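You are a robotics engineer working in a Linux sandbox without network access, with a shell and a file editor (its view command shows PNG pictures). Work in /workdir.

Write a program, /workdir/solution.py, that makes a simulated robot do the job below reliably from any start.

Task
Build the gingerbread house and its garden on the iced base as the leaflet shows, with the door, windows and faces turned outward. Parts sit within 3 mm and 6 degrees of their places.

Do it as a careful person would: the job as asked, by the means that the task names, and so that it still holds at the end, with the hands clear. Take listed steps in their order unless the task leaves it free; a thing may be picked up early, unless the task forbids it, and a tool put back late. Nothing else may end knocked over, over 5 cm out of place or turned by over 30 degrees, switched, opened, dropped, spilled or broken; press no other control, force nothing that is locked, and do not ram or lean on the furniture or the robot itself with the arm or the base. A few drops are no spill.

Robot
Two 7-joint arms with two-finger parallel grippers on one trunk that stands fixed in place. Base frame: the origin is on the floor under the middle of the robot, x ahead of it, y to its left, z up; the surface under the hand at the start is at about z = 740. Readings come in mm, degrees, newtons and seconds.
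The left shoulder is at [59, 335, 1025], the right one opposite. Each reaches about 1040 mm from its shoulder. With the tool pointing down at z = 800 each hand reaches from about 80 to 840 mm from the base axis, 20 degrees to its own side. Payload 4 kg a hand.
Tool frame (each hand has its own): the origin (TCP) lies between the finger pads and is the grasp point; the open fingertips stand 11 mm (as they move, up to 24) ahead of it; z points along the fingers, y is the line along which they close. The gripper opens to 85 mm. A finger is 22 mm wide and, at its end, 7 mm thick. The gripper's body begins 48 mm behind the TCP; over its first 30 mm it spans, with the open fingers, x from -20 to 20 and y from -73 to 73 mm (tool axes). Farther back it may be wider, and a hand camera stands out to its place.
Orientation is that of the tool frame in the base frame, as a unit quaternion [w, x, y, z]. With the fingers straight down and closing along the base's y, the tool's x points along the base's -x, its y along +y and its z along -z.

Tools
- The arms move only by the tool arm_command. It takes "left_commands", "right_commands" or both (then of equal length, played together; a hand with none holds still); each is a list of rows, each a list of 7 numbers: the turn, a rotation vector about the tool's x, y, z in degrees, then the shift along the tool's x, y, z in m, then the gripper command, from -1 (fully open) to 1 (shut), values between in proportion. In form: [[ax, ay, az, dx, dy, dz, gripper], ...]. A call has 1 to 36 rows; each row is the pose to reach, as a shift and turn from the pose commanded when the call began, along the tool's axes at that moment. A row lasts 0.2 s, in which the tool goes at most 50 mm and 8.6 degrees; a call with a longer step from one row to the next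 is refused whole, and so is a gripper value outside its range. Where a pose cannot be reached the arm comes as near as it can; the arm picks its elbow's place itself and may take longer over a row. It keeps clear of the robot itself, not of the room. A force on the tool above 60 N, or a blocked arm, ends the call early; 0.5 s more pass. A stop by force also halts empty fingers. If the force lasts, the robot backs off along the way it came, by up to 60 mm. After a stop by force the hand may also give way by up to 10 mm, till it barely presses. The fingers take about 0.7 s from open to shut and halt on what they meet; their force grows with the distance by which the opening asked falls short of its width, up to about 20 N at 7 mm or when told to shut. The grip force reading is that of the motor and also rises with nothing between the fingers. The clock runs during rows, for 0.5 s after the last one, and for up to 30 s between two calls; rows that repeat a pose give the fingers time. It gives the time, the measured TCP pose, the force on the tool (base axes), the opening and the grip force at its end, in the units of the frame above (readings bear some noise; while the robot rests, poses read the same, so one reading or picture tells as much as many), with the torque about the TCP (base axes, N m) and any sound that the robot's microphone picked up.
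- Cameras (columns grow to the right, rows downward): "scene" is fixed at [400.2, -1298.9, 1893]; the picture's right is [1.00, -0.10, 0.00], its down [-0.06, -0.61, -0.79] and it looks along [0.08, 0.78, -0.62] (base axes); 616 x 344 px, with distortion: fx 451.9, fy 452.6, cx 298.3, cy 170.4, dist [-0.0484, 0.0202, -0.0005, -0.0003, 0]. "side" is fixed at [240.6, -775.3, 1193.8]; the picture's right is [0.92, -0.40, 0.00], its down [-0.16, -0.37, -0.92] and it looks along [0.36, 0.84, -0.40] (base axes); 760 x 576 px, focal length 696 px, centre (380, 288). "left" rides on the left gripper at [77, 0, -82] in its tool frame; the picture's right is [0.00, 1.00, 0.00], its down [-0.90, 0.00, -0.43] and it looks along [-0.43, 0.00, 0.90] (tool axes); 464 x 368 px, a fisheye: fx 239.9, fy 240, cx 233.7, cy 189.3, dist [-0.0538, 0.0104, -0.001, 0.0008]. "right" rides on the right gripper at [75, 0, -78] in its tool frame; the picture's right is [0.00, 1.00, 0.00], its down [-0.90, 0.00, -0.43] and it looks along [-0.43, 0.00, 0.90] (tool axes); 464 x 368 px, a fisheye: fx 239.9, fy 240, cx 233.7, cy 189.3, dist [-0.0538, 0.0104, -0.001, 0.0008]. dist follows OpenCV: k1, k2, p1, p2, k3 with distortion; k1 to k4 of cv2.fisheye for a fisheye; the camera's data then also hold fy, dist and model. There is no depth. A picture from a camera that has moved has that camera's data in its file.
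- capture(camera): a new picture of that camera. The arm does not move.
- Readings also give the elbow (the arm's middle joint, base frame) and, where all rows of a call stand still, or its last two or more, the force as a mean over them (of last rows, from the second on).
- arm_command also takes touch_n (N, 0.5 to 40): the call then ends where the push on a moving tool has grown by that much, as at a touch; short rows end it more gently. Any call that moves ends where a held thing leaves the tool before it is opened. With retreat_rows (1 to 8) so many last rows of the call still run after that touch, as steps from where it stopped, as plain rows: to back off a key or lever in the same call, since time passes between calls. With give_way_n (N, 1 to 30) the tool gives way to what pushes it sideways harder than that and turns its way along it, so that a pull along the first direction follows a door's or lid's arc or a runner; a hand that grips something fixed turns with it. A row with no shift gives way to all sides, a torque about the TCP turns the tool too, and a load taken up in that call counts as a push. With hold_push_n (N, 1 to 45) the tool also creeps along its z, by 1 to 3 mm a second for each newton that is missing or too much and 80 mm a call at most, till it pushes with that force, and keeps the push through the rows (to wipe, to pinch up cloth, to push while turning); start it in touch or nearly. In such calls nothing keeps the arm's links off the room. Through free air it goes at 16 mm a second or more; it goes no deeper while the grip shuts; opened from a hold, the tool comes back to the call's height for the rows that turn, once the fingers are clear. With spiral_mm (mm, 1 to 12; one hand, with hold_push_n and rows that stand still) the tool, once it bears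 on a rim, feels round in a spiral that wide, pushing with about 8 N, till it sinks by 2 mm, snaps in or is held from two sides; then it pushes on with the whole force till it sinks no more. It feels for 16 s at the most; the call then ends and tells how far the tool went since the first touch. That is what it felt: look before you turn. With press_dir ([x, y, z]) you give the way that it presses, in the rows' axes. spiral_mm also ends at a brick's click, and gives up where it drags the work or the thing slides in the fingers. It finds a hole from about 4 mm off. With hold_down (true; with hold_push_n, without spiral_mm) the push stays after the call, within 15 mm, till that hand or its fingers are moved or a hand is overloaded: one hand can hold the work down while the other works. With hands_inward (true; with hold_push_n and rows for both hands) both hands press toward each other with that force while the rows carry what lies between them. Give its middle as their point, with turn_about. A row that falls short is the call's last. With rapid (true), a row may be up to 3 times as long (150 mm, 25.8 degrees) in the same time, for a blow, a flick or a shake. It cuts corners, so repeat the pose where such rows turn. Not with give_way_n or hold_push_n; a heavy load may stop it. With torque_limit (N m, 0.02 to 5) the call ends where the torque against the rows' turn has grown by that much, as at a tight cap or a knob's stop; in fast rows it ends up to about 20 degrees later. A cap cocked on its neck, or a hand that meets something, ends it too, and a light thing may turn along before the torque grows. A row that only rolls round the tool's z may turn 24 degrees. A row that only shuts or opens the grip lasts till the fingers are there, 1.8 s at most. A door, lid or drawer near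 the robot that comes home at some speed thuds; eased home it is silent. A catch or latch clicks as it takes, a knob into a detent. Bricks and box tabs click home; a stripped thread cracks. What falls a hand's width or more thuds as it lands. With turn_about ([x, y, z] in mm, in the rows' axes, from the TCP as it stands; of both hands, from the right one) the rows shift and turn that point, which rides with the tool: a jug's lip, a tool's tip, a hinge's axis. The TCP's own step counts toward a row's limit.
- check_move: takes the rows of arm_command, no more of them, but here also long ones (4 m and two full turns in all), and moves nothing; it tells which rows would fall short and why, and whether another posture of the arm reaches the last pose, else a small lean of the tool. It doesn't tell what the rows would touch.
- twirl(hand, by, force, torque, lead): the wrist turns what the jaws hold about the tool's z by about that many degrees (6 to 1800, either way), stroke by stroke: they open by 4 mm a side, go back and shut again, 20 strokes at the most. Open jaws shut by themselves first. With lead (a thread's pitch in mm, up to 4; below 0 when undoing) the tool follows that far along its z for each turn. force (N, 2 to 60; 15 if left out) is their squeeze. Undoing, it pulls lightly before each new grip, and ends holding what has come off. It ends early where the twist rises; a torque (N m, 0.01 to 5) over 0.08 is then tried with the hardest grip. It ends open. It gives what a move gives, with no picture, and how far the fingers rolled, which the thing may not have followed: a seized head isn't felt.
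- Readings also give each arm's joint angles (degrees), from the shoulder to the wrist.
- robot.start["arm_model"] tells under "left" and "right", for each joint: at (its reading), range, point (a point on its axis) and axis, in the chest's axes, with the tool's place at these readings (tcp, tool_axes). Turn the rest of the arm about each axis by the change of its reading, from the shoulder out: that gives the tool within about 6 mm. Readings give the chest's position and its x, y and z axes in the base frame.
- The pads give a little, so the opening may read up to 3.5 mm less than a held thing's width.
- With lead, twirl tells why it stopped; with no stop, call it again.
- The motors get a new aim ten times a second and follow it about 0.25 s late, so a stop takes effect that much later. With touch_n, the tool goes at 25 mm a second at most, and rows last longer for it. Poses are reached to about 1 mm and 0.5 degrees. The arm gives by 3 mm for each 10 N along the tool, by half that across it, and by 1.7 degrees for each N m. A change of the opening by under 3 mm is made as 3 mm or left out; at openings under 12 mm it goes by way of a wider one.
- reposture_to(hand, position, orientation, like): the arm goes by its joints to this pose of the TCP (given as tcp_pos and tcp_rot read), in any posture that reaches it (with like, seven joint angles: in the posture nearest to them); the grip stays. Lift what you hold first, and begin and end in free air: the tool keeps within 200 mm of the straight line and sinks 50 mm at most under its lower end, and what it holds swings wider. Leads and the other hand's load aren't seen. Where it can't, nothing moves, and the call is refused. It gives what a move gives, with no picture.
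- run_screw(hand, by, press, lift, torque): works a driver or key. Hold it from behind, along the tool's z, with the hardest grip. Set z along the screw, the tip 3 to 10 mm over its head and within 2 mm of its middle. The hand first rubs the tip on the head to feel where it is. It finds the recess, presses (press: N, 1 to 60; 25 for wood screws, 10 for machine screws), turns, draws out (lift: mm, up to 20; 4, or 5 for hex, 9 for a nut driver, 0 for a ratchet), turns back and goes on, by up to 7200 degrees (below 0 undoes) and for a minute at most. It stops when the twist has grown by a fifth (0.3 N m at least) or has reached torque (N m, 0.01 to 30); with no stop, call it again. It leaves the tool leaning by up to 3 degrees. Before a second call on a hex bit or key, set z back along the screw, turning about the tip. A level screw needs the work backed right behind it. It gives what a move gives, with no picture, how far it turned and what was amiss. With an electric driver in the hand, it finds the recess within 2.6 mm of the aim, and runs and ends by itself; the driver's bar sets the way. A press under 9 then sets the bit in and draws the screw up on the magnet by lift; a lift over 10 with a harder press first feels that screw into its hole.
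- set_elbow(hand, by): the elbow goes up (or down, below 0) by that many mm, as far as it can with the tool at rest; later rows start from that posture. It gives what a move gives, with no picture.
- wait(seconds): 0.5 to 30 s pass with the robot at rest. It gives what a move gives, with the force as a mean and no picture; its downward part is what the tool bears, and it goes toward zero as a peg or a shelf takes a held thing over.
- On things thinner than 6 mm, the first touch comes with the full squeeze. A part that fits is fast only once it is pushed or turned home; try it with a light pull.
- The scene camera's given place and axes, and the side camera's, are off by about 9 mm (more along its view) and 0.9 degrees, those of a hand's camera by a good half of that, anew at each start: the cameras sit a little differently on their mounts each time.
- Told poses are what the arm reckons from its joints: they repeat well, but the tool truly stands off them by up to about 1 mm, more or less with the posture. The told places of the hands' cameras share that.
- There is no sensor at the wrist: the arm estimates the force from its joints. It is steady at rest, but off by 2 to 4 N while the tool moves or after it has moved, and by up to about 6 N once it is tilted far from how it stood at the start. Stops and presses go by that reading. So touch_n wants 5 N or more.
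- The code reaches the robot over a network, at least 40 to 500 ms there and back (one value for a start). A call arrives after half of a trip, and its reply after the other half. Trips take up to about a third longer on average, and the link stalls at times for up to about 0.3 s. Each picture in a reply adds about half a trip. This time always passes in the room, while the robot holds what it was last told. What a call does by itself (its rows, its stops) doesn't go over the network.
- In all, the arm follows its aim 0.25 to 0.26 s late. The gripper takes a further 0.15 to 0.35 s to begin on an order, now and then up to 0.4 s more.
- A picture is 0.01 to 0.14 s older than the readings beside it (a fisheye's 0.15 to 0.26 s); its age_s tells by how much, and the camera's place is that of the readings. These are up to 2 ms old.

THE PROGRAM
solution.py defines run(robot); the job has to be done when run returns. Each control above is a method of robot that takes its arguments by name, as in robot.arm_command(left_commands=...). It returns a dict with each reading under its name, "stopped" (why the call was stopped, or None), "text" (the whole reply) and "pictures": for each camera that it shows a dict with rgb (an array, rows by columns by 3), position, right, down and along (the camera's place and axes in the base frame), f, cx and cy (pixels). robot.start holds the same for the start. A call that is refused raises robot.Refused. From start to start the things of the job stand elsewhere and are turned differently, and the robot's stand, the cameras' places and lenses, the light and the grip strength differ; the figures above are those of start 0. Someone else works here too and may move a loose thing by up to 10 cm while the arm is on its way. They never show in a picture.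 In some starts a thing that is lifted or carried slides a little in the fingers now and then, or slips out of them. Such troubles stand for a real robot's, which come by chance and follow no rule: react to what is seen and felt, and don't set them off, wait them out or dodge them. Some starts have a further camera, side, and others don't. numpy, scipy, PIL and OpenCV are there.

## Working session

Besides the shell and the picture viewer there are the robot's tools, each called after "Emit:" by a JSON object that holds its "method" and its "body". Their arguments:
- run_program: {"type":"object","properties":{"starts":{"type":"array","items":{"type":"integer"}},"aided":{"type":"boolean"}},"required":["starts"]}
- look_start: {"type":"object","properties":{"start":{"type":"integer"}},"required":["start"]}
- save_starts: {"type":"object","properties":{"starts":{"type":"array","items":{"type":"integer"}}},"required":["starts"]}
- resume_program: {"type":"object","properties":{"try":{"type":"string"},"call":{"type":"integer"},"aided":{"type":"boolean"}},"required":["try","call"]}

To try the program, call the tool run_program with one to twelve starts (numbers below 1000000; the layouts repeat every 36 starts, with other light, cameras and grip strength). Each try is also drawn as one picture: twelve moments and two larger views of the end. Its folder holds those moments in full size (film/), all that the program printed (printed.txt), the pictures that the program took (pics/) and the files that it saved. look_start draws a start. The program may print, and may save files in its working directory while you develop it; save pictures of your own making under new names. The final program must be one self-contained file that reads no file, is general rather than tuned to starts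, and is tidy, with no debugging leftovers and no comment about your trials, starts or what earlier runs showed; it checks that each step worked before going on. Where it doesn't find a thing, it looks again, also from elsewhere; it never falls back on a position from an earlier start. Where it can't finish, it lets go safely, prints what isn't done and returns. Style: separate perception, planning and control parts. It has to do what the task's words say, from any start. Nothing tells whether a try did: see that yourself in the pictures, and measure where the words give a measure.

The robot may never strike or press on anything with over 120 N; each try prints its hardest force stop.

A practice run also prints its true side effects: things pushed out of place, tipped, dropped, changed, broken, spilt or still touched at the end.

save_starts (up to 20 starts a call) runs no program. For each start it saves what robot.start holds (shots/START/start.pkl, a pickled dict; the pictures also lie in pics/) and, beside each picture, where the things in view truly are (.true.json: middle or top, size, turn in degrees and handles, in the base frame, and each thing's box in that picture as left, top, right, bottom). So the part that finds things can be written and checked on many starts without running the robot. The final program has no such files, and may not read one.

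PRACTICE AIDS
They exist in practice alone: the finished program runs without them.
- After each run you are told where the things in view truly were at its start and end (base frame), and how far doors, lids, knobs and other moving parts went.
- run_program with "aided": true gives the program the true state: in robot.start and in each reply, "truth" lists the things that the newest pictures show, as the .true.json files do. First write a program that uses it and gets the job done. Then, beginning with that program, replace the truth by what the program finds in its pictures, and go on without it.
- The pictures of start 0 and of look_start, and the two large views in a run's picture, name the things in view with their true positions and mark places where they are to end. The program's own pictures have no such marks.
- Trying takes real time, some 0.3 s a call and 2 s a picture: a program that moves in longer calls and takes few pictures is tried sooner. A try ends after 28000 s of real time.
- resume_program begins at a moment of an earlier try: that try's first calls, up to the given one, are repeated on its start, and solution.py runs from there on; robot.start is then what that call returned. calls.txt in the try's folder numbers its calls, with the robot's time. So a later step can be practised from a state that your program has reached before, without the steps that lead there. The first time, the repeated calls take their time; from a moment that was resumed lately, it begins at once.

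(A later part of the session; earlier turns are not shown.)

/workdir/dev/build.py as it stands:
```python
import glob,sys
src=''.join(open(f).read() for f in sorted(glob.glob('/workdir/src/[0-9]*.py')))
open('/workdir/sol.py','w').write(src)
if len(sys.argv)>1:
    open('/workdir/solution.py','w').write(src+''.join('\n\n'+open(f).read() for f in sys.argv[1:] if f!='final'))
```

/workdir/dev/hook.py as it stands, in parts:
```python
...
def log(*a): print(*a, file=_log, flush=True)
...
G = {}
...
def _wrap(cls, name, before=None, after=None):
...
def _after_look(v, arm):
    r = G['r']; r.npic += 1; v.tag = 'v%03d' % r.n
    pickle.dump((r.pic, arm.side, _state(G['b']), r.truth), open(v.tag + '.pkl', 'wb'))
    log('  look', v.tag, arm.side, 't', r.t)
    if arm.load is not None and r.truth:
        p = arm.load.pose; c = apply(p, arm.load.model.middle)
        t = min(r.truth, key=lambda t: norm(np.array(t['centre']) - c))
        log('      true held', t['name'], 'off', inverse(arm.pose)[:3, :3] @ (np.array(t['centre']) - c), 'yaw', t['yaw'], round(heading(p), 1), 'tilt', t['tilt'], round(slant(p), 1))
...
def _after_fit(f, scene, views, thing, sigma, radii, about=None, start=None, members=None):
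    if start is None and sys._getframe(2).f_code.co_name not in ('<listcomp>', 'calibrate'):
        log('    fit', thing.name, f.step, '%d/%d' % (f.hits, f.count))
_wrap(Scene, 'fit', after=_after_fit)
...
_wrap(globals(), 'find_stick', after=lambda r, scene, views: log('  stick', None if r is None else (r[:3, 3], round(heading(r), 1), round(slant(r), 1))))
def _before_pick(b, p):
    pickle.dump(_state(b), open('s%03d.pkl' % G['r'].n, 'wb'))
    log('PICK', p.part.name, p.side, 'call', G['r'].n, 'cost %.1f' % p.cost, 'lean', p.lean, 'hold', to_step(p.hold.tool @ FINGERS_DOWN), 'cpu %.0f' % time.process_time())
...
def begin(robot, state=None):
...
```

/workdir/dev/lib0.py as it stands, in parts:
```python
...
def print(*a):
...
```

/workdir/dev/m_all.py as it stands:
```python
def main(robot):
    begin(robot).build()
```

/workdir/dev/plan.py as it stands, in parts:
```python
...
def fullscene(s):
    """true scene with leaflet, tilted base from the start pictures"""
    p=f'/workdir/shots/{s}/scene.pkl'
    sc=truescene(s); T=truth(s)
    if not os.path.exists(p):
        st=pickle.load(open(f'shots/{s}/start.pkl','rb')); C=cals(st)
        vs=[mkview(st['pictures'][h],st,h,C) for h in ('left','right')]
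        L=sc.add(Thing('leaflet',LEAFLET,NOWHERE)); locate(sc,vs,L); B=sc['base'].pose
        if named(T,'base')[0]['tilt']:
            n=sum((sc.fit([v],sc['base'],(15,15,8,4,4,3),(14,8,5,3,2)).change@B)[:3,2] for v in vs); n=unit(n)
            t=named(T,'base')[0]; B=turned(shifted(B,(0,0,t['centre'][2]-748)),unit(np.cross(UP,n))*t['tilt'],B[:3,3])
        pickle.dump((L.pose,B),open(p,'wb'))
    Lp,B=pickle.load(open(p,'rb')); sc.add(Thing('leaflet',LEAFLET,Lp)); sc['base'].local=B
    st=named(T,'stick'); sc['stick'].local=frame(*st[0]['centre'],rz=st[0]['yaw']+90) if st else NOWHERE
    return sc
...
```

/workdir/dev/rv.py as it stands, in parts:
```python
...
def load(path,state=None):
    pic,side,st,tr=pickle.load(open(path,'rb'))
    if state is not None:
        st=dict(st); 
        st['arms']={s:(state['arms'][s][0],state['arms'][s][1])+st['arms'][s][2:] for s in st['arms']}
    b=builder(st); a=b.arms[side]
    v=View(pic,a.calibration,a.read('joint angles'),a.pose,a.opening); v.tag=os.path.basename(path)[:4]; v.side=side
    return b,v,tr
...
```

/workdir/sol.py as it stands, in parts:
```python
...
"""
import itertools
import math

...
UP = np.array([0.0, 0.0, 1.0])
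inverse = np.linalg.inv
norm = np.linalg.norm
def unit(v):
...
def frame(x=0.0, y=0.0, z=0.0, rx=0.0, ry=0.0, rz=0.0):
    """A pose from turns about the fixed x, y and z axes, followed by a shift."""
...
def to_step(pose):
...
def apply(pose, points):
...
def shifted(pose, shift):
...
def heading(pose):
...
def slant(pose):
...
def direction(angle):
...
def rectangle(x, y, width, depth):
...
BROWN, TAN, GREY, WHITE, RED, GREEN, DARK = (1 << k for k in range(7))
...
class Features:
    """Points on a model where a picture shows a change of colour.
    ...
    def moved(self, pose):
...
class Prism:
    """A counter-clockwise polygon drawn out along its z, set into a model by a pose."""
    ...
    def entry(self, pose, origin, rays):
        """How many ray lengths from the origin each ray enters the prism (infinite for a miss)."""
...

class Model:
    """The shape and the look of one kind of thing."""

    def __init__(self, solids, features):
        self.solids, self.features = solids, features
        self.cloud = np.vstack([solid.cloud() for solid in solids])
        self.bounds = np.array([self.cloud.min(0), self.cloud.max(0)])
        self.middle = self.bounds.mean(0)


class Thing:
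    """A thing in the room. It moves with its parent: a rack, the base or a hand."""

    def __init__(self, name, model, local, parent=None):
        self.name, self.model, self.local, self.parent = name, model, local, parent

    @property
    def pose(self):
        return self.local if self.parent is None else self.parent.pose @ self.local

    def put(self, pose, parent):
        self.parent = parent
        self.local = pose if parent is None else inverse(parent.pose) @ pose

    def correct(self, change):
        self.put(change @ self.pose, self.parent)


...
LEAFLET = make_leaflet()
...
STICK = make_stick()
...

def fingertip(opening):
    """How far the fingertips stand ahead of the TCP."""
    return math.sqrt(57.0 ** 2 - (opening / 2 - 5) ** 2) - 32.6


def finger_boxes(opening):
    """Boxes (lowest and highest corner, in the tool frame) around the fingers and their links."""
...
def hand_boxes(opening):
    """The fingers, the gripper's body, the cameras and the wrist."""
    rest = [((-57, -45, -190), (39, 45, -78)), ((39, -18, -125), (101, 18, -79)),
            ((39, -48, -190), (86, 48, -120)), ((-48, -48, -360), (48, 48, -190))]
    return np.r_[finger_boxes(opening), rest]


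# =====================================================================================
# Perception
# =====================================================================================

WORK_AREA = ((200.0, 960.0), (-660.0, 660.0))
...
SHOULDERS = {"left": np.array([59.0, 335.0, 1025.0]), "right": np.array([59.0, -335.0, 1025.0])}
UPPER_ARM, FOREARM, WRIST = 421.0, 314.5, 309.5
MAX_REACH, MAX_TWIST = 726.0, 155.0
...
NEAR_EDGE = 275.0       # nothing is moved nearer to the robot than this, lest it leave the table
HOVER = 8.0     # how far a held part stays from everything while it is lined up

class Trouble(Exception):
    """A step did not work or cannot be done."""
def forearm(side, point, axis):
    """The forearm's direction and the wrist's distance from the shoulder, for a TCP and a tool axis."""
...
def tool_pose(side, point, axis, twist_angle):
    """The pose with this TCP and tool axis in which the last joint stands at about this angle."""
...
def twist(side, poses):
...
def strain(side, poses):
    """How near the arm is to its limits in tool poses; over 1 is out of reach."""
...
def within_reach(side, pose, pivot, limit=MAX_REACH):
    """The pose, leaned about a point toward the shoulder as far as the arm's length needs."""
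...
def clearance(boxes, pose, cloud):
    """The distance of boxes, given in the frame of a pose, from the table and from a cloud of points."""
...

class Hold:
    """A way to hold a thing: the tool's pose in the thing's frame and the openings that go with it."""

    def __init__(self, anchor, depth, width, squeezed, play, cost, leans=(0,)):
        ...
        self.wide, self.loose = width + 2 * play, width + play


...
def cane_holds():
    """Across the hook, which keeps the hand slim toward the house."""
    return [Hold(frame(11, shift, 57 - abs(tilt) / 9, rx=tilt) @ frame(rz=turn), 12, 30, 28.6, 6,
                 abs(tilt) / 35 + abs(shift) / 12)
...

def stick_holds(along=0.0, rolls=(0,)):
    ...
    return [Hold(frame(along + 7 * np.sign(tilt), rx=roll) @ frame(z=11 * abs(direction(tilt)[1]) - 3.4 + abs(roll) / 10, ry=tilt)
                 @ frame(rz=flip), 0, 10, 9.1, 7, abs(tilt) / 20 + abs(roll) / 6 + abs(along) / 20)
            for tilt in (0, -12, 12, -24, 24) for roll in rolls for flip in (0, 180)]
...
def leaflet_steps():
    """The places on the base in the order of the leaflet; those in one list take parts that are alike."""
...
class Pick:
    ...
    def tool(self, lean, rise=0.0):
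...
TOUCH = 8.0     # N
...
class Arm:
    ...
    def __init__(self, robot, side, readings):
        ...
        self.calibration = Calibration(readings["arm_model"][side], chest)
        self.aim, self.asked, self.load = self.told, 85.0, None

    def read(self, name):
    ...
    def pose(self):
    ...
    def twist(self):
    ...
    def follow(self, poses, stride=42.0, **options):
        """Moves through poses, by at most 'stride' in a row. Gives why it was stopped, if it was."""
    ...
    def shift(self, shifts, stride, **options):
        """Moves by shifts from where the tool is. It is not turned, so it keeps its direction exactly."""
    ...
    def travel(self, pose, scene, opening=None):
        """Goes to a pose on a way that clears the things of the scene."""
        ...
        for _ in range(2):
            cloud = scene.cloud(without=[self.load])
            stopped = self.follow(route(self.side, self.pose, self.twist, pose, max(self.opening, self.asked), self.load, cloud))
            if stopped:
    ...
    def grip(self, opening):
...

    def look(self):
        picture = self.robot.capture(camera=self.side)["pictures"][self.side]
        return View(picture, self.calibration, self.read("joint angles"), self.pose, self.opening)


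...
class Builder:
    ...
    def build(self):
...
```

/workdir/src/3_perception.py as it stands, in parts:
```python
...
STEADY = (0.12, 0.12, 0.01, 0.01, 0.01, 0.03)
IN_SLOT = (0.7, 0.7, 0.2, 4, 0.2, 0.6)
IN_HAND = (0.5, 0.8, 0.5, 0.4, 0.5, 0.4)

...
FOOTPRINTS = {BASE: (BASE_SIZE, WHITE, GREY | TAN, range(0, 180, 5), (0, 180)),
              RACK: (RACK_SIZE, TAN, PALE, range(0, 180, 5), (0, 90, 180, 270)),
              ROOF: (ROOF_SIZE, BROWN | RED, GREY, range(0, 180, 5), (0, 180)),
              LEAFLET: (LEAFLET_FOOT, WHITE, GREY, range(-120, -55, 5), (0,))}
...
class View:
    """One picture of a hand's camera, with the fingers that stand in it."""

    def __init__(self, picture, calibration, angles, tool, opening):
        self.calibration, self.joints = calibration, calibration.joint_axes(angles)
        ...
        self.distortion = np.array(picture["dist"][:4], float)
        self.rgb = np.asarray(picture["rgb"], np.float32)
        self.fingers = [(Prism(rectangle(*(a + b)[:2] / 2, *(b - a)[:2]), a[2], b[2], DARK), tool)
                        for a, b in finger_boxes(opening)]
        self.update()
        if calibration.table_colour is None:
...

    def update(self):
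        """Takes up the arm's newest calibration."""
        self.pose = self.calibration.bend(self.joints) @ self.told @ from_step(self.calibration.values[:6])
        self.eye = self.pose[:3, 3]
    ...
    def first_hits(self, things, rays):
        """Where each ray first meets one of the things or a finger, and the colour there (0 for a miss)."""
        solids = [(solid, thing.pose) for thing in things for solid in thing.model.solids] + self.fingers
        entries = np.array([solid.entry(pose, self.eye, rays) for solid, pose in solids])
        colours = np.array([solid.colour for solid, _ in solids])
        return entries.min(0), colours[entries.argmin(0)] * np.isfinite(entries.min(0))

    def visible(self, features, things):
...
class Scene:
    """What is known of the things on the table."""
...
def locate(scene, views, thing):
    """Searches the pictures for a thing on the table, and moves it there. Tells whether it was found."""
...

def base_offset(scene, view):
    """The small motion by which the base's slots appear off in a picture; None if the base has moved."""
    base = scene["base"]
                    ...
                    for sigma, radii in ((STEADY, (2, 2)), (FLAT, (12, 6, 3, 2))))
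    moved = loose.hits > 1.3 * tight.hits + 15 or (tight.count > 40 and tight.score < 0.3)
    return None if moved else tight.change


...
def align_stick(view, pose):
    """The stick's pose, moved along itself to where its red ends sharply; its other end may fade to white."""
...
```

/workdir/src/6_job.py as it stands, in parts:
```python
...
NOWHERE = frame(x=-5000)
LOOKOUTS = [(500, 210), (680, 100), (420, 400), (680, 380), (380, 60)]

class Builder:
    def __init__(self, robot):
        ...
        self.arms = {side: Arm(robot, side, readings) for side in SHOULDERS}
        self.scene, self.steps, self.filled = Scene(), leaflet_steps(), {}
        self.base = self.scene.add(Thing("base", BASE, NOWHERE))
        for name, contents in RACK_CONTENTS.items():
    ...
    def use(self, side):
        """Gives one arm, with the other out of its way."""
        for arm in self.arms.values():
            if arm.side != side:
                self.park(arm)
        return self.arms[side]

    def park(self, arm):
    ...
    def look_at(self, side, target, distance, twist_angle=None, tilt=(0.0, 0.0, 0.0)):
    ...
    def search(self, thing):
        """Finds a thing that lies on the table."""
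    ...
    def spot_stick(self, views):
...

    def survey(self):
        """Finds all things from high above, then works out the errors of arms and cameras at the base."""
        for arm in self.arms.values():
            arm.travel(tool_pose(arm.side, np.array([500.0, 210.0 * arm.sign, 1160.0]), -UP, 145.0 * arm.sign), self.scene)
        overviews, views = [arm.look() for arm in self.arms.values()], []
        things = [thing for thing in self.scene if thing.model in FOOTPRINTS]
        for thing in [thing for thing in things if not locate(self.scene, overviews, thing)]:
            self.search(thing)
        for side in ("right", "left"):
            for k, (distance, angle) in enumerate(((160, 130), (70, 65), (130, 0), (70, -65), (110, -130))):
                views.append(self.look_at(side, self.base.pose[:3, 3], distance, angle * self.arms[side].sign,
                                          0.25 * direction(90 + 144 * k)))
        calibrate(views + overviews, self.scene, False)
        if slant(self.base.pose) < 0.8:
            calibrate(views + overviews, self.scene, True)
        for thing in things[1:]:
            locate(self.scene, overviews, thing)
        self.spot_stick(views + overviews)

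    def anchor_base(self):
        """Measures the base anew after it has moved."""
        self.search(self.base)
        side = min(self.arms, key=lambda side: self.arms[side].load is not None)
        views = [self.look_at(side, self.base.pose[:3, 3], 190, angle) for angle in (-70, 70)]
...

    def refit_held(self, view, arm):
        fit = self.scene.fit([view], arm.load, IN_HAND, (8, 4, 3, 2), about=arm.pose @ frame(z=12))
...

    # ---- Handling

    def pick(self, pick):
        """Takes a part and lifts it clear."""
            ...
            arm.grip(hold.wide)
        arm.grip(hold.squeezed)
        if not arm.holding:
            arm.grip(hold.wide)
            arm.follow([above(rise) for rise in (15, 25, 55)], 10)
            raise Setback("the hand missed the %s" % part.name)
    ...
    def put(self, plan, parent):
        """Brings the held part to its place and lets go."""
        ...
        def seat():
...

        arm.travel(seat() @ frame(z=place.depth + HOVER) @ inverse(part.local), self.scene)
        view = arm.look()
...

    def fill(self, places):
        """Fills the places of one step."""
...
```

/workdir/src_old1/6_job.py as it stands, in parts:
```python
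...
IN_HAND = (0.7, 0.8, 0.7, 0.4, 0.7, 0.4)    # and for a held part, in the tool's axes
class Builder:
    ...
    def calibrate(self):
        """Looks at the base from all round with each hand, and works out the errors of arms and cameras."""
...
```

```bash
cd /workdir && cat > /tmp/e.py <<'EOF'
import sys; sys.path.insert(0,'/workdir')
from dev.ed import sub
sub(1,'''import itertools
''','''import functools
import itertools
''')
sub(1,'''class Model:''','''def first_hits(solids, origin, rays):
    """Where each ray first meets one of the solids (pairs of a prism and a pose), and its colour (0 for a miss)."""
    entries = np.array([solid.entry(pose, origin, rays) for solid, pose in solids])
    colours = np.array([solid.colour for solid, _ in solids])
    return entries.min(0), colours[entries.argmin(0)] * np.isfinite(entries.min(0))


def solids_of(things):
    return [(solid, thing.pose) for thing in things for solid in thing.model.solids]


class Model:''')
sub(2,'''    return np.r_[finger_boxes(opening), rest]
''','''    return np.r_[finger_boxes(opening), rest]


@functools.cache
def hand_model(opening):
    return Model([Prism(rectangle(*(a + b)[:2] / 2, *(b - a)[:2]), a[2], b[2], DARK) for a, b in hand_boxes(opening)], Features())
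''')
sub(2,'''def fingertip(opening):''','''CAMERA = np.array([76.0, 0.0, -80.0])       # in the tool frame


def fingertip(opening):''')
sub(3,'''    """One picture of a hand's camera, with the fingers that stand in it."""

    def __init__(self, picture, calibration, angles, tool, opening):''','''    """One picture of a hand's camera, with the solids of the hands that may stand in it."""

    def __init__(self, picture, calibration, angles, hands):''')
sub(3,'''        self.rgb = np.asarray(picture["rgb"], np.float32)
        self.fingers = [(Prism(rectangle(*(a + b)[:2] / 2, *(b - a)[:2]), a[2], b[2], DARK), tool)
                        for a, b in finger_boxes(opening)]
''','''        self.rgb, self.hands = np.asarray(picture["rgb"], np.float32), hands
''')
sub(3,'''    def update(self):
        """Takes up the arm's newest calibration."""
        self.pose = self.calibration.bend''','''    def update(self, correction=np.eye(4)):
        """Takes up the arm's newest calibration."""
        self.pose = correction @ self.calibration.bend''')
sub(3,'''        """Where each ray first meets one of the things or a finger, and the colour there (0 for a miss)."""
        solids = [(solid, thing.pose) for thing in things for solid in thing.model.solids] + self.fingers
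        entries = np.array([solid.entry(pose, self.eye, rays) for solid, pose in solids])
        colours = np.array([solid.colour for solid, _ in solids])
        return entries.min(0), colours[entries.argmin(0)] * np.isfinite(entries.min(0))
''','''        return first_hits(solids_of(things) + self.hands, self.eye, rays)
''')
sub(3,'''def base_offset(scene, view):
    """The small motion by which the base's slots appear off in a picture; None if the base has moved."""''','''def register(scene, view):
    """Takes out the small error by which the base's slots appear off in a picture. False if the base has moved."""''')
sub(3,'''    moved = loose.hits > 1.3 * tight.hits + 15 or (tight.count > 40 and tight.score < 0.3)
    return None if moved else tight.change
''','''    view.update(inverse(tight.change))
    return loose.hits < 1.3 * tight.hits + 15 and (tight.count < 40 or tight.score > 0.3)


def measure(scene, views, part, sigma, about=None):
    """Refits a part, first to the first picture, which shows it best, then to all. Tells whether it was seen."""
    rough = scene.fit(views[:1], part, sigma, (10, 6, 3), about)
    fit = scene.fit(views, part, sigma, (3, 3, 2), about, rough.change)
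    if fit.score > 0.4:
        part.correct(fit.change)
        if part.model is STICK:
            part.put(align_stick(views[0], part.pose), part.parent)
    return fit.score > 0.4
''')
sub(3,'''IN_HAND = (0.5, 0.8, 0.5, 0.4, 0.5, 0.4)''','''IN_HAND = (4, 0.8, 4, 0.5, 4, 0.5)
LET_GO = (2, 2, 2, 3, 2, 2)''')
sub(4,'''HOVER = 8.0 ''','''HOVER = 10.0 ''')
sub(4,'''class Hold:''','''def arm_line(side, tool):
    """Points along the middle of an arm, from the back of the gripper to the elbow."""
    point, axis = tool[:3, 3], tool[:3, 2]
    wrist = point - WRIST * axis
    return np.r_[np.linspace(point - 190 * axis, wrist, 4), np.linspace(wrist, wrist - FOREARM * forearm(side, point, axis)[0], 8)]


def viewpoint(scene, side, twist_now, part, tools, opening):
    """A pose from which one hand sees, along the jaws' line, the part that the other holds in these tool poses."""
    holder = next(other for other in SHOULDERS if other != side)
    hands = [Thing("hand", hand_model(round(opening)), tool) for tool in tools]
    loads = [apply(tool @ part.local, part.model.cloud) for tool in tools]
    target = np.mean([load.mean(0) for load in loads], axis=0)
    cloud = np.vstack([scene.cloud(without=[part])] + loads + [apply(hand.pose, hand.model.cloud) for hand in hands])
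    others = solids_of([thing for thing in scene if thing is not part and thing.model is not LEAFLET])
    axes = [-direction(turn) * direction(tilt)[1] - UP * direction(tilt)[0] for turn in range(0, 360, 15) for tilt in (25, 40, 55)]
    poses = np.array([tool_pose(side, target - axis * distance, axis, angle)
                      for axis in axes for distance in (160, 220) for angle in range(-135, 136, 45)])
    poses = poses[strain(side, poses) < 0.92]
    eyes = poses[:, :3, :3] @ CAMERA + poses[:, :3, 3]
    worth = (np.abs(unit(eyes - target) @ tools[0][:3, 1]) - norm(eyes - target, axis=1) / 600
             - np.abs(twist(side, poses) - twist_now) / 2500 + 1)
    best, other_arm = (0.0, None), np.vstack([arm_line(holder, tool) for tool in tools])
    for k in np.argsort(-worth):
        if worth[k] <= best[0]:
            break
        apart = norm(arm_line(side, poses[k])[:, None] - other_arm, axis=2).min()
        if apart > 190 and clearance(hand_boxes(85), poses[k], cloud) >= 20:
            seen = np.mean([first_hits(others + solids_of([hand]), eyes[k], load[::7] - eyes[k])[0] > 0.99
                            for hand, load in zip(hands, loads)])
            best = max(best, (worth[k] * (0.3 + 0.7 * seen), poses[k]), key=lambda entry: entry[0])
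    return best[1]


class Hold:''')
sub(4,'''12, 30, 28.6, 6,''','''12, 30, 29.3, 6,''')
sub(4,'''0, 10, 9.1, 7,''','''0, 10, 9.3, 7,''')
sub(5,'''        self.aim, self.asked, self.load = self.told, 85.0, None
''','''        self.aim, self.asked, self.load, self.other = self.told, 85.0, None, None
''')
sub(5,'''    @property
    def holding(self):
        return self.opening > self.asked + 0.1
''','''    @property
    def hand(self):
        return Thing("hand", hand_model(round(self.opening)), self.pose)
''')
sub(5,'''            cloud = scene.cloud(without=[self.load])
''','''            cloud = np.r_[scene.cloud(without=[self.load]), apply(self.other.pose, self.other.hand.model.cloud)]
''')
sub(5,'''    def look(self):
        picture = self.robot.capture(camera=self.side)["pictures"][self.side]
        return View(picture, self.calibration, self.read("joint angles"), self.pose, self.opening)
''','''    def grasp(self, hold):
        """Closes the fingers gently; where they stop short, again from wide open. Tells whether they hold something."""
        for attempt in range(4):
            self.grip(hold.squeezed - 0.07 * attempt)
            if self.read("finger_force") > 1.4:
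                return True
            self.grip(hold.wide)
        return False

    def look(self):
        picture = self.robot.capture(camera=self.side)["pictures"][self.side]
        fingers = solids_of([self.hand])[:len(finger_boxes(0))]
        return View(picture, self.calibration, self.read("joint angles"), fingers + solids_of([self.other.hand]))
''')
sub(6,'''        self.scene, self.steps, self.filled = Scene(), leaflet_steps(), {}
''','''        self.arms["left"].other, self.arms["right"].other = self.arms["right"], self.arms["left"]
        self.scene, self.steps, self.filled = Scene(), leaflet_steps(), {}
''')
sub(6,'''        for arm in self.arms.values():
            if arm.side != side:
                self.park(arm)
        return self.arms[side]''','''        self.park(self.arms[side].other)
        return self.arms[side]''')
sub(6,'''LOOKOUTS =''','''NUDGES = [(0, 0), (0, 0), (0, 1), (0, -1), (1, 0), (-1, 0), (0, 1.8), (0, -1.8)]
LOOKOUTS =''')
s=open('/workdir/src/6_job.py').read()
a=s.index('    def survey(self):'); b=s.index('    def anchor_base(self):')
s=s[:a]+'''    def survey(self):
        """Finds all things from high above, then works out the errors of arms and cameras at the base."""
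        for _ in range(3):
            for arm in self.arms.values():
                arm.calibration.values = np.zeros(13)
                arm.travel(tool_pose(arm.side, np.array([500.0, 210.0 * arm.sign, 1160.0]), -UP, 145.0 * arm.sign), self.scene)
            overviews = [arm.look() for arm in self.arms.values()]
            things = [thing for thing in self.scene if thing.model in FOOTPRINTS]
            for thing in [thing for thing in things if not locate(self.scene, overviews, thing)]:
                self.search(thing)
            views = [self.look_at(side, self.base.pose[:3, 3], distance, angle * self.arms[side].sign, 0.25 * direction(90 + 144 * k))
                     for side in ("right", "left") for k, (distance, angle) in enumerate(CALIBRATION_VIEWS)]
            scores = calibrate(views + overviews, self.scene, False)
            if slant(self.base.pose) < 0.8:
                scores = calibrate(views + overviews, self.scene, True)
            if min(scores[:len(views)]) > 0.5:
                for thing in things[1:]:
                    locate(self.scene, overviews, thing)
                self.spot_stick(views + overviews)
                return
        raise Trouble("the base could not be measured")

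'''+s[b:]
s=s.replace('LOOKOUTS =','CALIBRATION_VIEWS = [(160, 130), (70, 65), (130, 0), (70, -65), (110, -130)]\nLOOKOUTS =')
a=s.index('    def refit_held(self'); b=s.index('    # ---- Handling')
s=s[:a]+'''    def watch(self, arm):
        """Pictures of the place where a hand works, by the other hand and by itself."""
        views = [arm.other.look(), arm.look()]
        if not all([register(self.scene, view) for view in views]):
            raise Trouble("the base has moved")
        return views

'''+s[b:]
s=s.replace('''        arm.grip(hold.squeezed)
        if not arm.holding:
            arm.grip(hold.wide)
''','''        if not arm.grasp(hold):
''')
a=s.index('        arm.travel(seat() @'); b=s.index('    def fill(self')
s=s[:a]+'''        def tool(goal, rise):
            return goal @ frame(z=rise) @ inverse(part.local)

        def check_load():
            if not measure(self.scene, self.watch(arm), part, IN_HAND, arm.pose @ frame(z=12)):
                raise Trouble("the %s is not in the hand" % part.name)

        arm.travel(tool(seat(), place.depth + HOVER), self.scene)
        tools = [tool(seat(), rise) for rise in (0, place.depth + HOVER)]
        arm.other.travel(viewpoint(self.scene, arm.other.side, arm.other.twist, part, tools, plan.pick.hold.loose), self.scene, 85.0)
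        for nudge in NUDGES:
            check_load()
            goal = seat() @ frame(*nudge)
            arm.follow([tool(goal, place.depth + HOVER), tool(goal, place.depth + 3)], 5)
            arm.shift([apply(goal, (0, 0, rise)) - part.pose[:3, 3] for rise in (place.entry + 2, 0.2)], 3, touch_n=TOUCH)
            check_load()
            miss = to_step(inverse(goal) @ part.pose)
            if miss[2] < 1.8 and norm(miss[:2]) < 2.5 and norm(miss[3:]) < 3:
                break
            arm.shift([goal[:3, 2] * (place.depth + HOVER - miss[2])], 5)
        else:
            raise Trouble("the %s does not go in" % part.name)
        part.put(part.pose, parent)
        arm.load = None
        arm.grip(plan.pick.hold.loose)
        back = shifted(arm.pose, part.pose[:3, 2] * 50)
        arm.follow([shifted(arm.pose, part.pose[:3, 2] * 25), within_reach(arm.side, back, back[:3, 3])], 10)
        measure(self.scene, self.watch(arm), part, LET_GO)

'''+s[b:]
open('/workdir/src/6_job.py','w').write(s)
s=open('/workdir/dev/rv.py').read()
s=s.replace("v=View(pic,a.calibration,a.read('joint angles'),a.pose,a.opening)","v=View(pic,a.calibration,a.read('joint angles'),solids_of([a.hand])[:9]+solids_of([a.other.hand]))")
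open('/workdir/dev/rv.py','w').write(s)
s=open('/workdir/dev/hook.py').read()
s=s.replace("""    if arm.load is not None and r.truth:
        p = arm.load.pose; c = apply(p, arm.load.model.middle)""","""    arm = arm if arm.load else arm.other
    if arm.load is not None and r.truth:
        p = arm.load.pose; c = apply(p, arm.load.model.middle)""")
s=s.replace("""    if start is None and sys._getframe(2).f_code.co_name not in ('<listcomp>', 'calibrate'):
        log('    fit', thing.name,""","""    if sys._getframe(2).f_code.co_name in ('measure', 'sight', 'confirm') or (members and sigma is STEADY):
        log('    fit', thing.name, len(views),""")
s=s.replace("def _before_pick(b, p):","""def _after_measure(r, scene, views, part, sigma, about=None):
    tr = G['r'].truth; b = G['b']
    if tr:
        c = apply(part.pose, part.model.middle); t = min(tr, key=lambda t: norm(np.array(t['centre']) - c))
        log('    measured', r, part.name, 'true-est', part.pose[:3, :3].T @ (np.array(t['centre']) - c), t['name'], 'yaw', t['yaw'], round(heading(part.pose), 1), 'tilt', t['tilt'], round(slant(part.pose), 1))
_wrap(globals(), 'measure', after=_after_measure)
_wrap(globals(), 'viewpoint', after=lambda r, scene, side, tw, part, tools, o: log('  viewpoint', None if r is None else (r[:3, 3], r[:3, 2], 'face %.2f' % abs(unit(apply(r, CAMERA) - part.pose[:3, 3]) @ tools[0][:3, 1]))))
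def _before_pick(b, p):""")
open('/workdir/dev/hook.py','w').write(s)
EOF
python /tmp/e.py; grep -n "View(" dev/*.py | cut -c1-200; cat dev/tp.py | cut -c1-200
```

```text
dev/rv.py:21:    v=View(pic,a.calibration,a.read('joint angles'),solids_of([a.hand])[:9]+solids_of([a.other.hand])); v.tag=os.path.basename(path)[:4]; v.side=side
dev/rv.py:27:        v=View(pic,a.calibration,a.read('joint angles'),solids_of([a.hand])[:9]+solids_of([a.other.hand])); v.tag=os.path.basename(p)[:4]; v.side=side; vs.append(v)
dev/t9.py:8:    vs.append(View(pic,a.calibration,a.read('joint angles'),a.pose,a.opening))
dev/tp.py:9:def mkview(pic,rep,h,C): return View(pic,C[h],rep[h+'_joint angles'],toolpose(rep,h),rep[h+'_gripper_width'])
import sol, pickle, time, json
from sol import *
from dev.show import grid, sv, up
from dev.truth import truth, named
np.set_printoptions(precision=2,suppress=True,linewidth=170)
def toolpose(rep,h):
    q=rep[h+'_tcp_rot']; return make_pose(Rotation.from_quat([*q[1:],q[0]]).as_matrix(),rep[h+'_tcp_pos'])
def cals(st): return {h:Calibration(st['arm_model'][h],frame(*st['chest position'])) for h in ('left','right')}
def mkview(pic,rep,h,C): return View(pic,C[h],rep[h+'_joint angles'],toolpose(rep,h),rep[h+'_gripper_width'])
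PAL={BROWN:(150,80,20),TAN:(230,200,100),GREY:(120,120,120),WHITE:(255,255,255),RED:(255,0,0),GREEN:(0,200,0),DARK:(0,0,60)}
def labim(v):
    o=np.zeros(v.rgb.shape,np.uint8)
    for k,c in PAL.items(): o[v.labels==k]=c
    return o
def draw(v,scene,things,S=2,radius=2,im=None):
    im=up(v.rgb.astype(np.uint8),S) if im is None else im
    f=sum((t.model.features.moved(t.pose) for t in things),Features())
    f=v.visible(f,list(dict.fromkeys(list(scene)+list(things))))
    if len(f):
        ok,off,_=v.match(f,radius); uv=(v.project(f.vectors[:,0])+.5)*S-.5
        for p,o,d in zip(uv,ok,off):
            cv2.circle(im,tuple(int(x) for x in np.round(p*16)),14,(0,255,0) if o and abs(d)<1.2 else (255,255,0) if o else (0,80,255),-1,cv2.LINE_AA,4)
    return im
def addrack(scene,name,pose=np.eye(4)):
    r=scene.add(Thing(name,RACK,pose))
    for n,m,l in RACK_CONTENTS[name]: scene.add(Thing(n,m,l,r))
    return r
def rackpose(T,name):
    t=named(T,'window' if name=='wall rack' else 'forked')[0]
    return frame(*t['centre'][:2],758,rz=t['yaw'])@inverse(RACK_CONTENTS[name][0][2])
def truescene(s,level=True):
    T=truth(s); sc=Scene(); b=named(T,'base')[0]
    base=sc.add(Thing('base',BASE,frame(*b['centre'][:2],756,rz=b['yaw'])))
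    for n in RACK_CONTENTS: addrack(sc,n,rackpose(T,n))
    for k,r in enumerate(named(T,'roof')): sc.add(Thing('roof%d'%k,ROOF,frame(*r['centre'][:2],740,rz=r['yaw'])))
    st=named(T,'stick')
    if st and st[0]['centre'][2]<747 and b['tilt']==0: p=frame(*st[0]['centre'],rz=st[0]['yaw']+90)
    else: p=frame(270,0,745,rz=90)
    sc.add(Thing('stick',STICK,p))
    return sc
```

```bash
cd /workdir && sed -i "s/View(pic,C\[h\],rep\[h+'_joint angles'\],toolpose(rep,h),rep\[h+'_gripper_width'\])/View(pic,C[h],rep[h+'_joint angles'],solids_of([Thing('h',hand_model(round(rep[h+'_gripper_width'])),toolpose(rep,h))])[:9])/" dev/tp.py && cat > dev/res.sh <<'EOF'
#!/bin/bash
# res.sh RUN CALL [python body]: builds a solution that resumes from a pickled state
d=$(ls -d /workdir/runs/$1* | head -1); f=$(printf "$d/s%03d.pkl" $2); ls $f || exit 1
cat > /workdir/dev/m_res.py <<E
def main(robot):
    b = begin(robot, '$f')
    ${3:-b.survey = lambda: None; b.build()}
E
cd /workdir && python dev/build.py dev/hook.py dev/m_res.py && python -c "import solution"
EOF
chmod +x dev/res.sh; python dev/build.py dev/hook.py dev/m_all.py && python - <<'EOF'
import sys; sys.path.insert(0,'/workdir')
from dev.rv import *
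for tag in (34,50,65,80,94,110):
    import glob
    fs=sorted(glob.glob('runs/017_start50/v*.pkl')); f=[x for x in fs if int(x[-7:-4])>=tag][0]
    b,v,tr=load(f); arm=b.arms[v.side]
    if arm.load is None: print(f,'no load'); continue
    t=time.time(); tools=[shifted(arm.pose,(0,0,-25)),arm.pose]
    p=viewpoint(b.scene,arm.other.side,arm.other.twist,arm.load,tools,15)
    print(f,arm.side,arm.pose[:3,3],arm.pose[:3,1],'->',p[:3,3],p[:3,2],twist(arm.other.side,p).round(),unit(apply(p,CAMERA)-arm.load.pose[:3,3])@arm.pose[:3,1],time.time()-t)
EOF
```

```text
runs/017_start50/v036.pkl left [467.88 -15.63 890.27] [-0.99 -0.15  0.  ] -> [341.43  16.51 906.58] [ 0.79 -0.21 -0.57] -45.0 0.8556867568607915 0.5332145690917969
runs/017_start50/v051.pkl left [368.48 -30.46 890.95] [-0.99 -0.14 -0.  ] -> [241.73   5.66 907.36] [ 0.79 -0.21 -0.57] -45.0 0.8574912047054225 0.5689187049865723
runs/017_start50/v066.pkl left [411.04  27.24 916.65] [ 0.15 -0.99  0.  ] -> [475.44 -86.48 953.92] [-0.41  0.71 -0.57] 90.0 0.8959627223923258 0.7266709804534912
runs/017_start50/v080.pkl left [427.47 -72.45 919.59] [ 0.15 -0.99  0.  ] -> [ 462.15 -199.02  956.9 ] [-0.21  0.79 -0.57] 90.0 0.9024908684318127 0.5276029109954834
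runs/017_start50/v094.pkl left [410.48  52.22 888.39] [-0.4  -0.73  0.56] -> [438.39 -65.41 976.23] [-0.17  0.62 -0.77] 135.0 0.9416042685175409 0.5650243759155273
runs/017_start50/v110.pkl right [433.27 -99.7  888.94] [ 0.11 -0.76 -0.64] -> [ 367.02  -47.24 1000.27] [ 0.37 -0.21 -0.91] -135.0 -0.9103974261592194 3.142474412918091
```

```bash
cd /workdir && cat > /tmp/e.py <<'EOF'
import sys; sys.path.insert(0,'/workdir')
from dev.ed import sub
sub(4,'''    return np.max(np.abs([(distance - 540) / (MAX_REACH - 540), (bend - 62) / 50, turn / MAX_TWIST]), axis=0)''','''    near_trunk = np.maximum(420 - poses[..., 0, 3] + WRIST * poses[..., 0, 2], 0) / 220
    return np.max(np.abs([(distance - 540) / (MAX_REACH - 540), (bend - 62) / 50, turn / MAX_TWIST, near_trunk]), axis=0)''')
EOF
python /tmp/e.py; python dev/build.py dev/hook.py dev/m_all.py && python -c "import solution"
```

```text
(no output)
```

Emit:
{"method": "run_program", "body": {"starts": [50,55,57,58], "aided": true}}

```text
start 50: the program ran to its end; ended at 275 s after 147 calls; force stops 0; side effects: gb roof1 broken; picture: runs/018_start50/film.png
truly, at the start (base frame, mm): iced gingerbread base middle [448.0, 12.0, 748.0], turned 98.0 degrees; gingerbread wall middle [662.0, 334.0, 783.0], turned -91.0 degrees; gingerbread wall middle [710.0, 334.0, 783.0], turned -91.0 degrees; gingerbread door gable middle [758.0, 333.0, 813.0], turned -91.0 degrees; gingerbread window gable middle [805.0, 332.0, 813.0], turned -91.0 degrees; gingerbread fence middle [660.0, -315.0, 770.0], turned -83.0 degrees; gingerbread fence middle [672.0, -418.0, 770.0], turned -83.0 degrees; gingerbread man middle [722.0, -289.0, 787.0], turned -83.0 degrees; snowman cookie middle [731.0, -364.0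, 781.0], turned -83.0 degrees; forked tree cookie middle [789.0, -299.0, 790.0], turned -83.0 degrees; pointed tree cookie middle [801.0, -403.0, 794.0], turned -83.0 degrees; gingerbread roof middle [467.0, 296.0, 753.0], turned 167.0 degrees; candy cane middle [721.0, -445.0, 784.0], turned -83.0 degrees; gingerbread roof middle [492.0, -266.0, 753.0], turned -22.0 degrees; candy cane middle [761.0, -440.0, 784.0], turned -83.0 degrees; peppermint stick middle [625.0, 54.0, 745.0], turned 138.0 degrees
truly, at the end (base frame, mm): iced gingerbread base middle [448.0, 12.0, 748.0], turned 98.0 degrees; gingerbread wall middle [425.0, -73.0, 793.0], turned 9.0 degrees; gingerbread wall middle [411.0, 26.0, 793.0], turned -171.0 degrees; gingerbread door gable middle [467.0, -16.0, 811.0], turned 99.0 degrees; gingerbread window gable middle [369.0, -31.0, 811.0], turned -82.0 degrees; gingerbread fence middle [660.0, -315.0, 770.0], turned -83.0 degrees; gingerbread fence middle [672.0, -418.0, 770.0], turned -83.0 degrees; gingerbread man middle [722.0, -289.0, 787.0], turned -83.0 degrees; snowman cookie middle [731.0, -364.0, 781.0], turned -83.0 degrees; forked tree cookie middle [789.0, -299.0, 790.0], turned -83.0 degrees; pointed tree cookie middle [801.0, -403.0, 794.0], turned -83.0 degrees; gingerbread roof middle [467.0, 296.0, 753.0], turned 167.0 degrees; candy cane middle [721.0, -445.0, 784.0], turned -83.0 degrees; gingerbread roof middle [-7906.0, 15795.0, -59987.0], turned -52.0 degrees; candy cane middle [761.0, -440.0, 784.0], turned -83.0 degrees; peppermint stick middle [625.0, 54.0, 745.0], turned 138.0 degrees
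~~~~^^^^^^^^
  File "solution.py", line 1599, in fill
    self.put(plan, self.base)
    ~~~~~~~~^^^^^^^^^^^^^^^^^
  File "solution.py", line 1648, in g
    r = f(*a, **k)
  File "solution.py", line 1559, in put
    arm.travel(tool(seat(), place.depth + HOVER), self.scene)
    ~~~~~~~~~~^^^^^^^^^^^^^^^^^^^^^^^^^^^^^^^^^^^^^^^^^^^^^^^
  File "solution.py", line 1373, in travel
    raise Setback("the %s arm was stopped: %s" % (self.side, stopped))
<run_path>.Setback: the right arm was stopped: stopped in row 8 (right hand): the held thing left the tool; the commanded pose is now the measured one

start 55: the program ran to its end; ended at 148 s after 75 calls; force stops 0; side effects: gb wall0 is still touched; picture: runs/018_start55/film.png
truly, at the start (base frame, mm): iced gingerbread base middle [441.0, 45.0, 748.0], turned 16.0 degrees; gingerbread wall middle [567.0, 396.0, 783.0], turned -92.0 degrees; gingerbread wall middle [615.0, 394.0, 783.0], turned -92.0 degrees; gingerbread door gable middle [663.0, 392.0, 813.0], turned -92.0 degrees; gingerbread window gable middle [711.0, 390.0, 813.0], turned -92.0 degrees; gingerbread fence middle [674.0, -233.0, 770.0], turned -93.0 degrees; gingerbread fence middle [668.0, -336.0, 770.0], turned -93.0 degrees; gingerbread man middle [740.0, -218.0, 787.0], turned -93.0 degrees; snowman cookie middle [735.0, -293.0, 781.0], turned -93.0 degrees; forked tree cookie middle [804.0, -240.0, 790.0], turned -93.0 degrees; pointed tree cookie middle [798.0, -344.0, 794.0], turned -93.0 degrees; gingerbread roof middle [394.0, 332.0, 753.0], turned -93.0 degrees; candy cane middle [711.0, -372.0, 784.0], turned -93.0 degrees; gingerbread roof middle [426.0, -252.0, 753.0], turned -133.0 degrees; candy cane middle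 [751.0, -374.0, 784.0], turned -93.0 degrees; peppermint stick middle [637.0, 177.0, 745.0], turned -113.0 degrees
truly, at the end (base frame, mm): iced gingerbread base middle [441.0, 45.0, 748.0], turned 16.0 degrees; gingerbread wall middle [352.0, 57.0, 883.0], turned -74.0 degrees; gingerbread wall middle [615.0, 394.0, 783.0], turned -92.0 degrees; gingerbread door gable middle [416.0, 22.0, 811.0], turned 17.0 degrees; gingerbread window gable middle [388.0, 118.0, 811.0], turned -163.0 degrees; gingerbread fence middle [674.0, -233.0, 770.0], turned -93.0 degrees; gingerbread fence middle [668.0, -336.0, 770.0], turned -93.0 degrees; gingerbread man middle [740.0, -218.0, 787.0], turned -93.0 degrees; snowman cookie middle [735.0, -293.0, 781.0], turned -93.0 degrees; forked tree cookie middle [804.0, -240.0, 790.0], turned -93.0 degrees; pointed tree cookie middle [798.0, -344.0, 794.0], turned -93.0 degrees; gingerbread roof middle [394.0, 332.0, 753.0], turned -93.0 degrees; candy cane middle [711.0, -372.0, 784.0], turned -93.0 degrees; gingerbread roof middle [426.0, -252.0, 753.0], turned -133.0 degrees; candy cane middle [751.0, -374.0, 784.0], turned -93.0 degrees; peppermint stick middle [637.0, 177.0, 745.0], turned -113.0 degrees
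in(robot)
         ~~~~^^^^^^^
  File "solution.py", line 1709, in main
    begin(robot).build()
    ~~~~~~~~~~~~~~~~~~^^
  File "solution.py", line 1605, in build
    self.fill(places)
    ~~~~~~~~~^^^^^^^^
  File "solution.py", line 1599, in fill
    self.put(plan, self.base)
    ~~~~~~~~^^^^^^^^^^^^^^^^^
  File "solution.py", line 1648, in g
    r = f(*a, **k)
  File "solution.py", line 1563, in put
    check_load()
    ~~~~~~~~~~^^
  File "solution.py", line 1557, in check_load
    raise Trouble("the %s is not in the hand" % part.name)
<run_path>.Trouble: the front wall is not in the hand

start 57: the program ran to its end; ended at 219 s after 96 calls; force stops 0; side effects: gb wall1 is still touched; picture: runs/018_start57/film.png
truly, at the start (base frame, mm): iced gingerbread base middle [499.0, -2.0, 748.0], turned 6.0 degrees; gingerbread wall middle [646.0, 343.0, 783.0], turned -92.0 degrees; gingerbread wall middle [694.0, 341.0, 783.0], turned -92.0 degrees; gingerbread door gable middle [742.0, 339.0, 813.0], turned -92.0 degrees; gingerbread window gable middle [790.0, 337.0, 813.0], turned -92.0 degrees; gingerbread fence middle [669.0, -232.0, 770.0], turned -87.0 degrees; gingerbread fence middle [674.0, -336.0, 770.0], turned -87.0 degrees; gingerbread man middle [733.0, -211.0, 787.0], turned -87.0 degrees; snowman cookie middle [737.0, -286.0, 781.0], turned -87.0 degrees; forked tree cookie middle [799.0, -226.0, 790.0], turned -87.0 degrees; pointed tree cookie middle [804.0, -330.0, 794.0], turned -87.0 degrees; gingerbread roof middle [481.0, 213.0, 753.0], turned 74.0 degrees; candy cane middle [720.0, -367.0, 784.0], turned -87.0 degrees; gingerbread roof middle [486.0, -284.0, 753.0], turned -103.0 degrees; candy cane middle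 [760.0, -365.0, 784.0], turned -87.0 degrees; peppermint stick middle [744.0, 95.0, 745.0], turned 180.0 degrees
truly, at the end (base frame, mm): iced gingerbread base middle [499.0, -2.0, 748.0], turned 6.0 degrees; gingerbread wall middle [416.0, 24.0, 793.0], turned -84.0 degrees; gingerbread wall middle [518.0, 34.0, 882.0], turned 96.0 degrees; gingerbread door gable middle [471.0, -20.0, 811.0], turned 6.0 degrees; gingerbread window gable middle [461.0, 79.0, 811.0], turned -174.0 degrees; gingerbread fence middle [669.0, -232.0, 770.0], turned -87.0 degrees; gingerbread fence middle [674.0, -336.0, 770.0], turned -87.0 degrees; gingerbread man middle [733.0, -211.0, 787.0], turned -87.0 degrees; snowman cookie middle [737.0, -286.0, 781.0], turned -87.0 degrees; forked tree cookie middle [799.0, -226.0, 790.0], turned -87.0 degrees; pointed tree cookie middle [804.0, -330.0, 794.0], turned -87.0 degrees; gingerbread roof middle [481.0, 213.0, 753.0], turned 74.0 degrees; candy cane middle [720.0, -367.0, 784.0], turned -87.0 degrees; gingerbread roof middle [486.0, -284.0, 753.0], turned -103.0 degrees; candy cane middle [760.0, -365.0, 784.0], turned -87.0 degrees; peppermint stick middle [744.0, 95.0, 745.0], turned 180.0 degrees
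ile "solution.py", line 1599, in fill
    self.put(plan, self.base)
    ~~~~~~~~^^^^^^^^^^^^^^^^^
  File "solution.py", line 1648, in g
    r = f(*a, **k)
  File "solution.py", line 1561, in put
    arm.other.travel(viewpoint(self.scene, arm.other.side, arm.other.twist, part, tools, plan.pick.hold.loose), self.scene, 85.0)
    ~~~~~~~~~~~~~~~~^^^^^^^^^^^^^^^^^^^^^^^^^^^^^^^^^^^^^^^^^^^^^^^^^^^^^^^^^^^^^^^^^^^^^^^^^^^^^^^^^^^^^^^^^^^^^^^^^^^^^^^^^^^^^
  File "solution.py", line 1376, in travel
    raise Trouble("the %s arm falls short" % self.side)
<run_path>.Trouble: the right arm falls short

start 58: the program ran to its end; ended at 124 s after 67 calls; force stops 0; side effects: gb gable is still touched; picture: runs/018_start58/film.png
truly, at the start (base frame, mm): iced gingerbread base middle [482.0, -42.0, 748.0], turned -179.0 degrees; gingerbread wall middle [620.0, 299.0, 783.0], turned -91.0 degrees; gingerbread wall middle [668.0, 299.0, 783.0], turned -91.0 degrees; gingerbread door gable middle [716.0, 298.0, 813.0], turned -91.0 degrees; gingerbread window gable middle [763.0, 297.0, 813.0], turned -91.0 degrees; gingerbread fence middle [633.0, -284.0, 770.0], turned -85.0 degrees; gingerbread fence middle [642.0, -387.0, 770.0], turned -85.0 degrees; gingerbread man middle [696.0, -260.0, 787.0], turned -85.0 degrees; snowman cookie middle [703.0, -335.0, 781.0], turned -85.0 degrees; forked tree cookie middle [763.0, -273.0, 790.0], turned -85.0 degrees; pointed tree cookie middle [772.0, -376.0, 794.0], turned -85.0 degrees; gingerbread roof middle [471.0, 322.0, 753.0], turned -42.0 degrees; candy cane middle [690.0, -416.0, 784.0], turned -85.0 degrees; gingerbread roof middle [490.0, -308.0, 753.0], turned 76.0 degrees; candy cane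 middle [730.0, -412.0, 784.0], turned -85.0 degrees; peppermint stick middle [514.0, 123.0, 745.0], turned -54.0 degrees
truly, at the end (base frame, mm): iced gingerbread base middle [482.0, -42.0, 748.0], turned -179.0 degrees; gingerbread wall middle [620.0, 299.0, 783.0], turned -91.0 degrees; gingerbread wall middle [668.0, 299.0, 783.0], turned -91.0 degrees; gingerbread door gable middle [511.0, -27.0, 811.0], turned -178.0 degrees; gingerbread window gable middle [517.0, -126.0, 833.0], turned 2.0 degrees; gingerbread fence middle [633.0, -284.0, 770.0], turned -85.0 degrees; gingerbread fence middle [642.0, -387.0, 770.0], turned -85.0 degrees; gingerbread man middle [696.0, -260.0, 787.0], turned -85.0 degrees; snowman cookie middle [703.0, -335.0, 781.0], turned -85.0 degrees; forked tree cookie middle [763.0, -273.0, 790.0], turned -85.0 degrees; pointed tree cookie middle [772.0, -376.0, 794.0], turned -85.0 degrees; gingerbread roof middle [471.0, 322.0, 753.0], turned -42.0 degrees; candy cane middle [690.0, -416.0, 784.0], turned -85.0 degrees; gingerbread roof middle [490.0, -308.0, 753.0], turned 76.0 degrees; candy cane middle [730.0, -412.0, 784.0], turned -85.0 degrees; peppermint stick middle [514.0, 123.0, 745.0], turned -54.0 degrees
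 line 1605, in build
    self.fill(places)
    ~~~~~~~~~^^^^^^^^
  File "solution.py", line 1599, in fill
    self.put(plan, self.base)
    ~~~~~~~~^^^^^^^^^^^^^^^^^
  File "solution.py", line 1648, in g
    r = f(*a, **k)
  File "solution.py", line 1563, in put
    check_load()
    ~~~~~~~~~~^^
  File "solution.py", line 1556, in check_load
    if not measure(self.scene, self.watch(arm), part, IN_HAND, arm.pose @ frame(z=12)):
                               ~~~~~~~~~~^^^^^
  File "solution.py", line 1507, in watch
    raise Trouble("the base has moved")
<run_path>.Trouble: the base has moved
```

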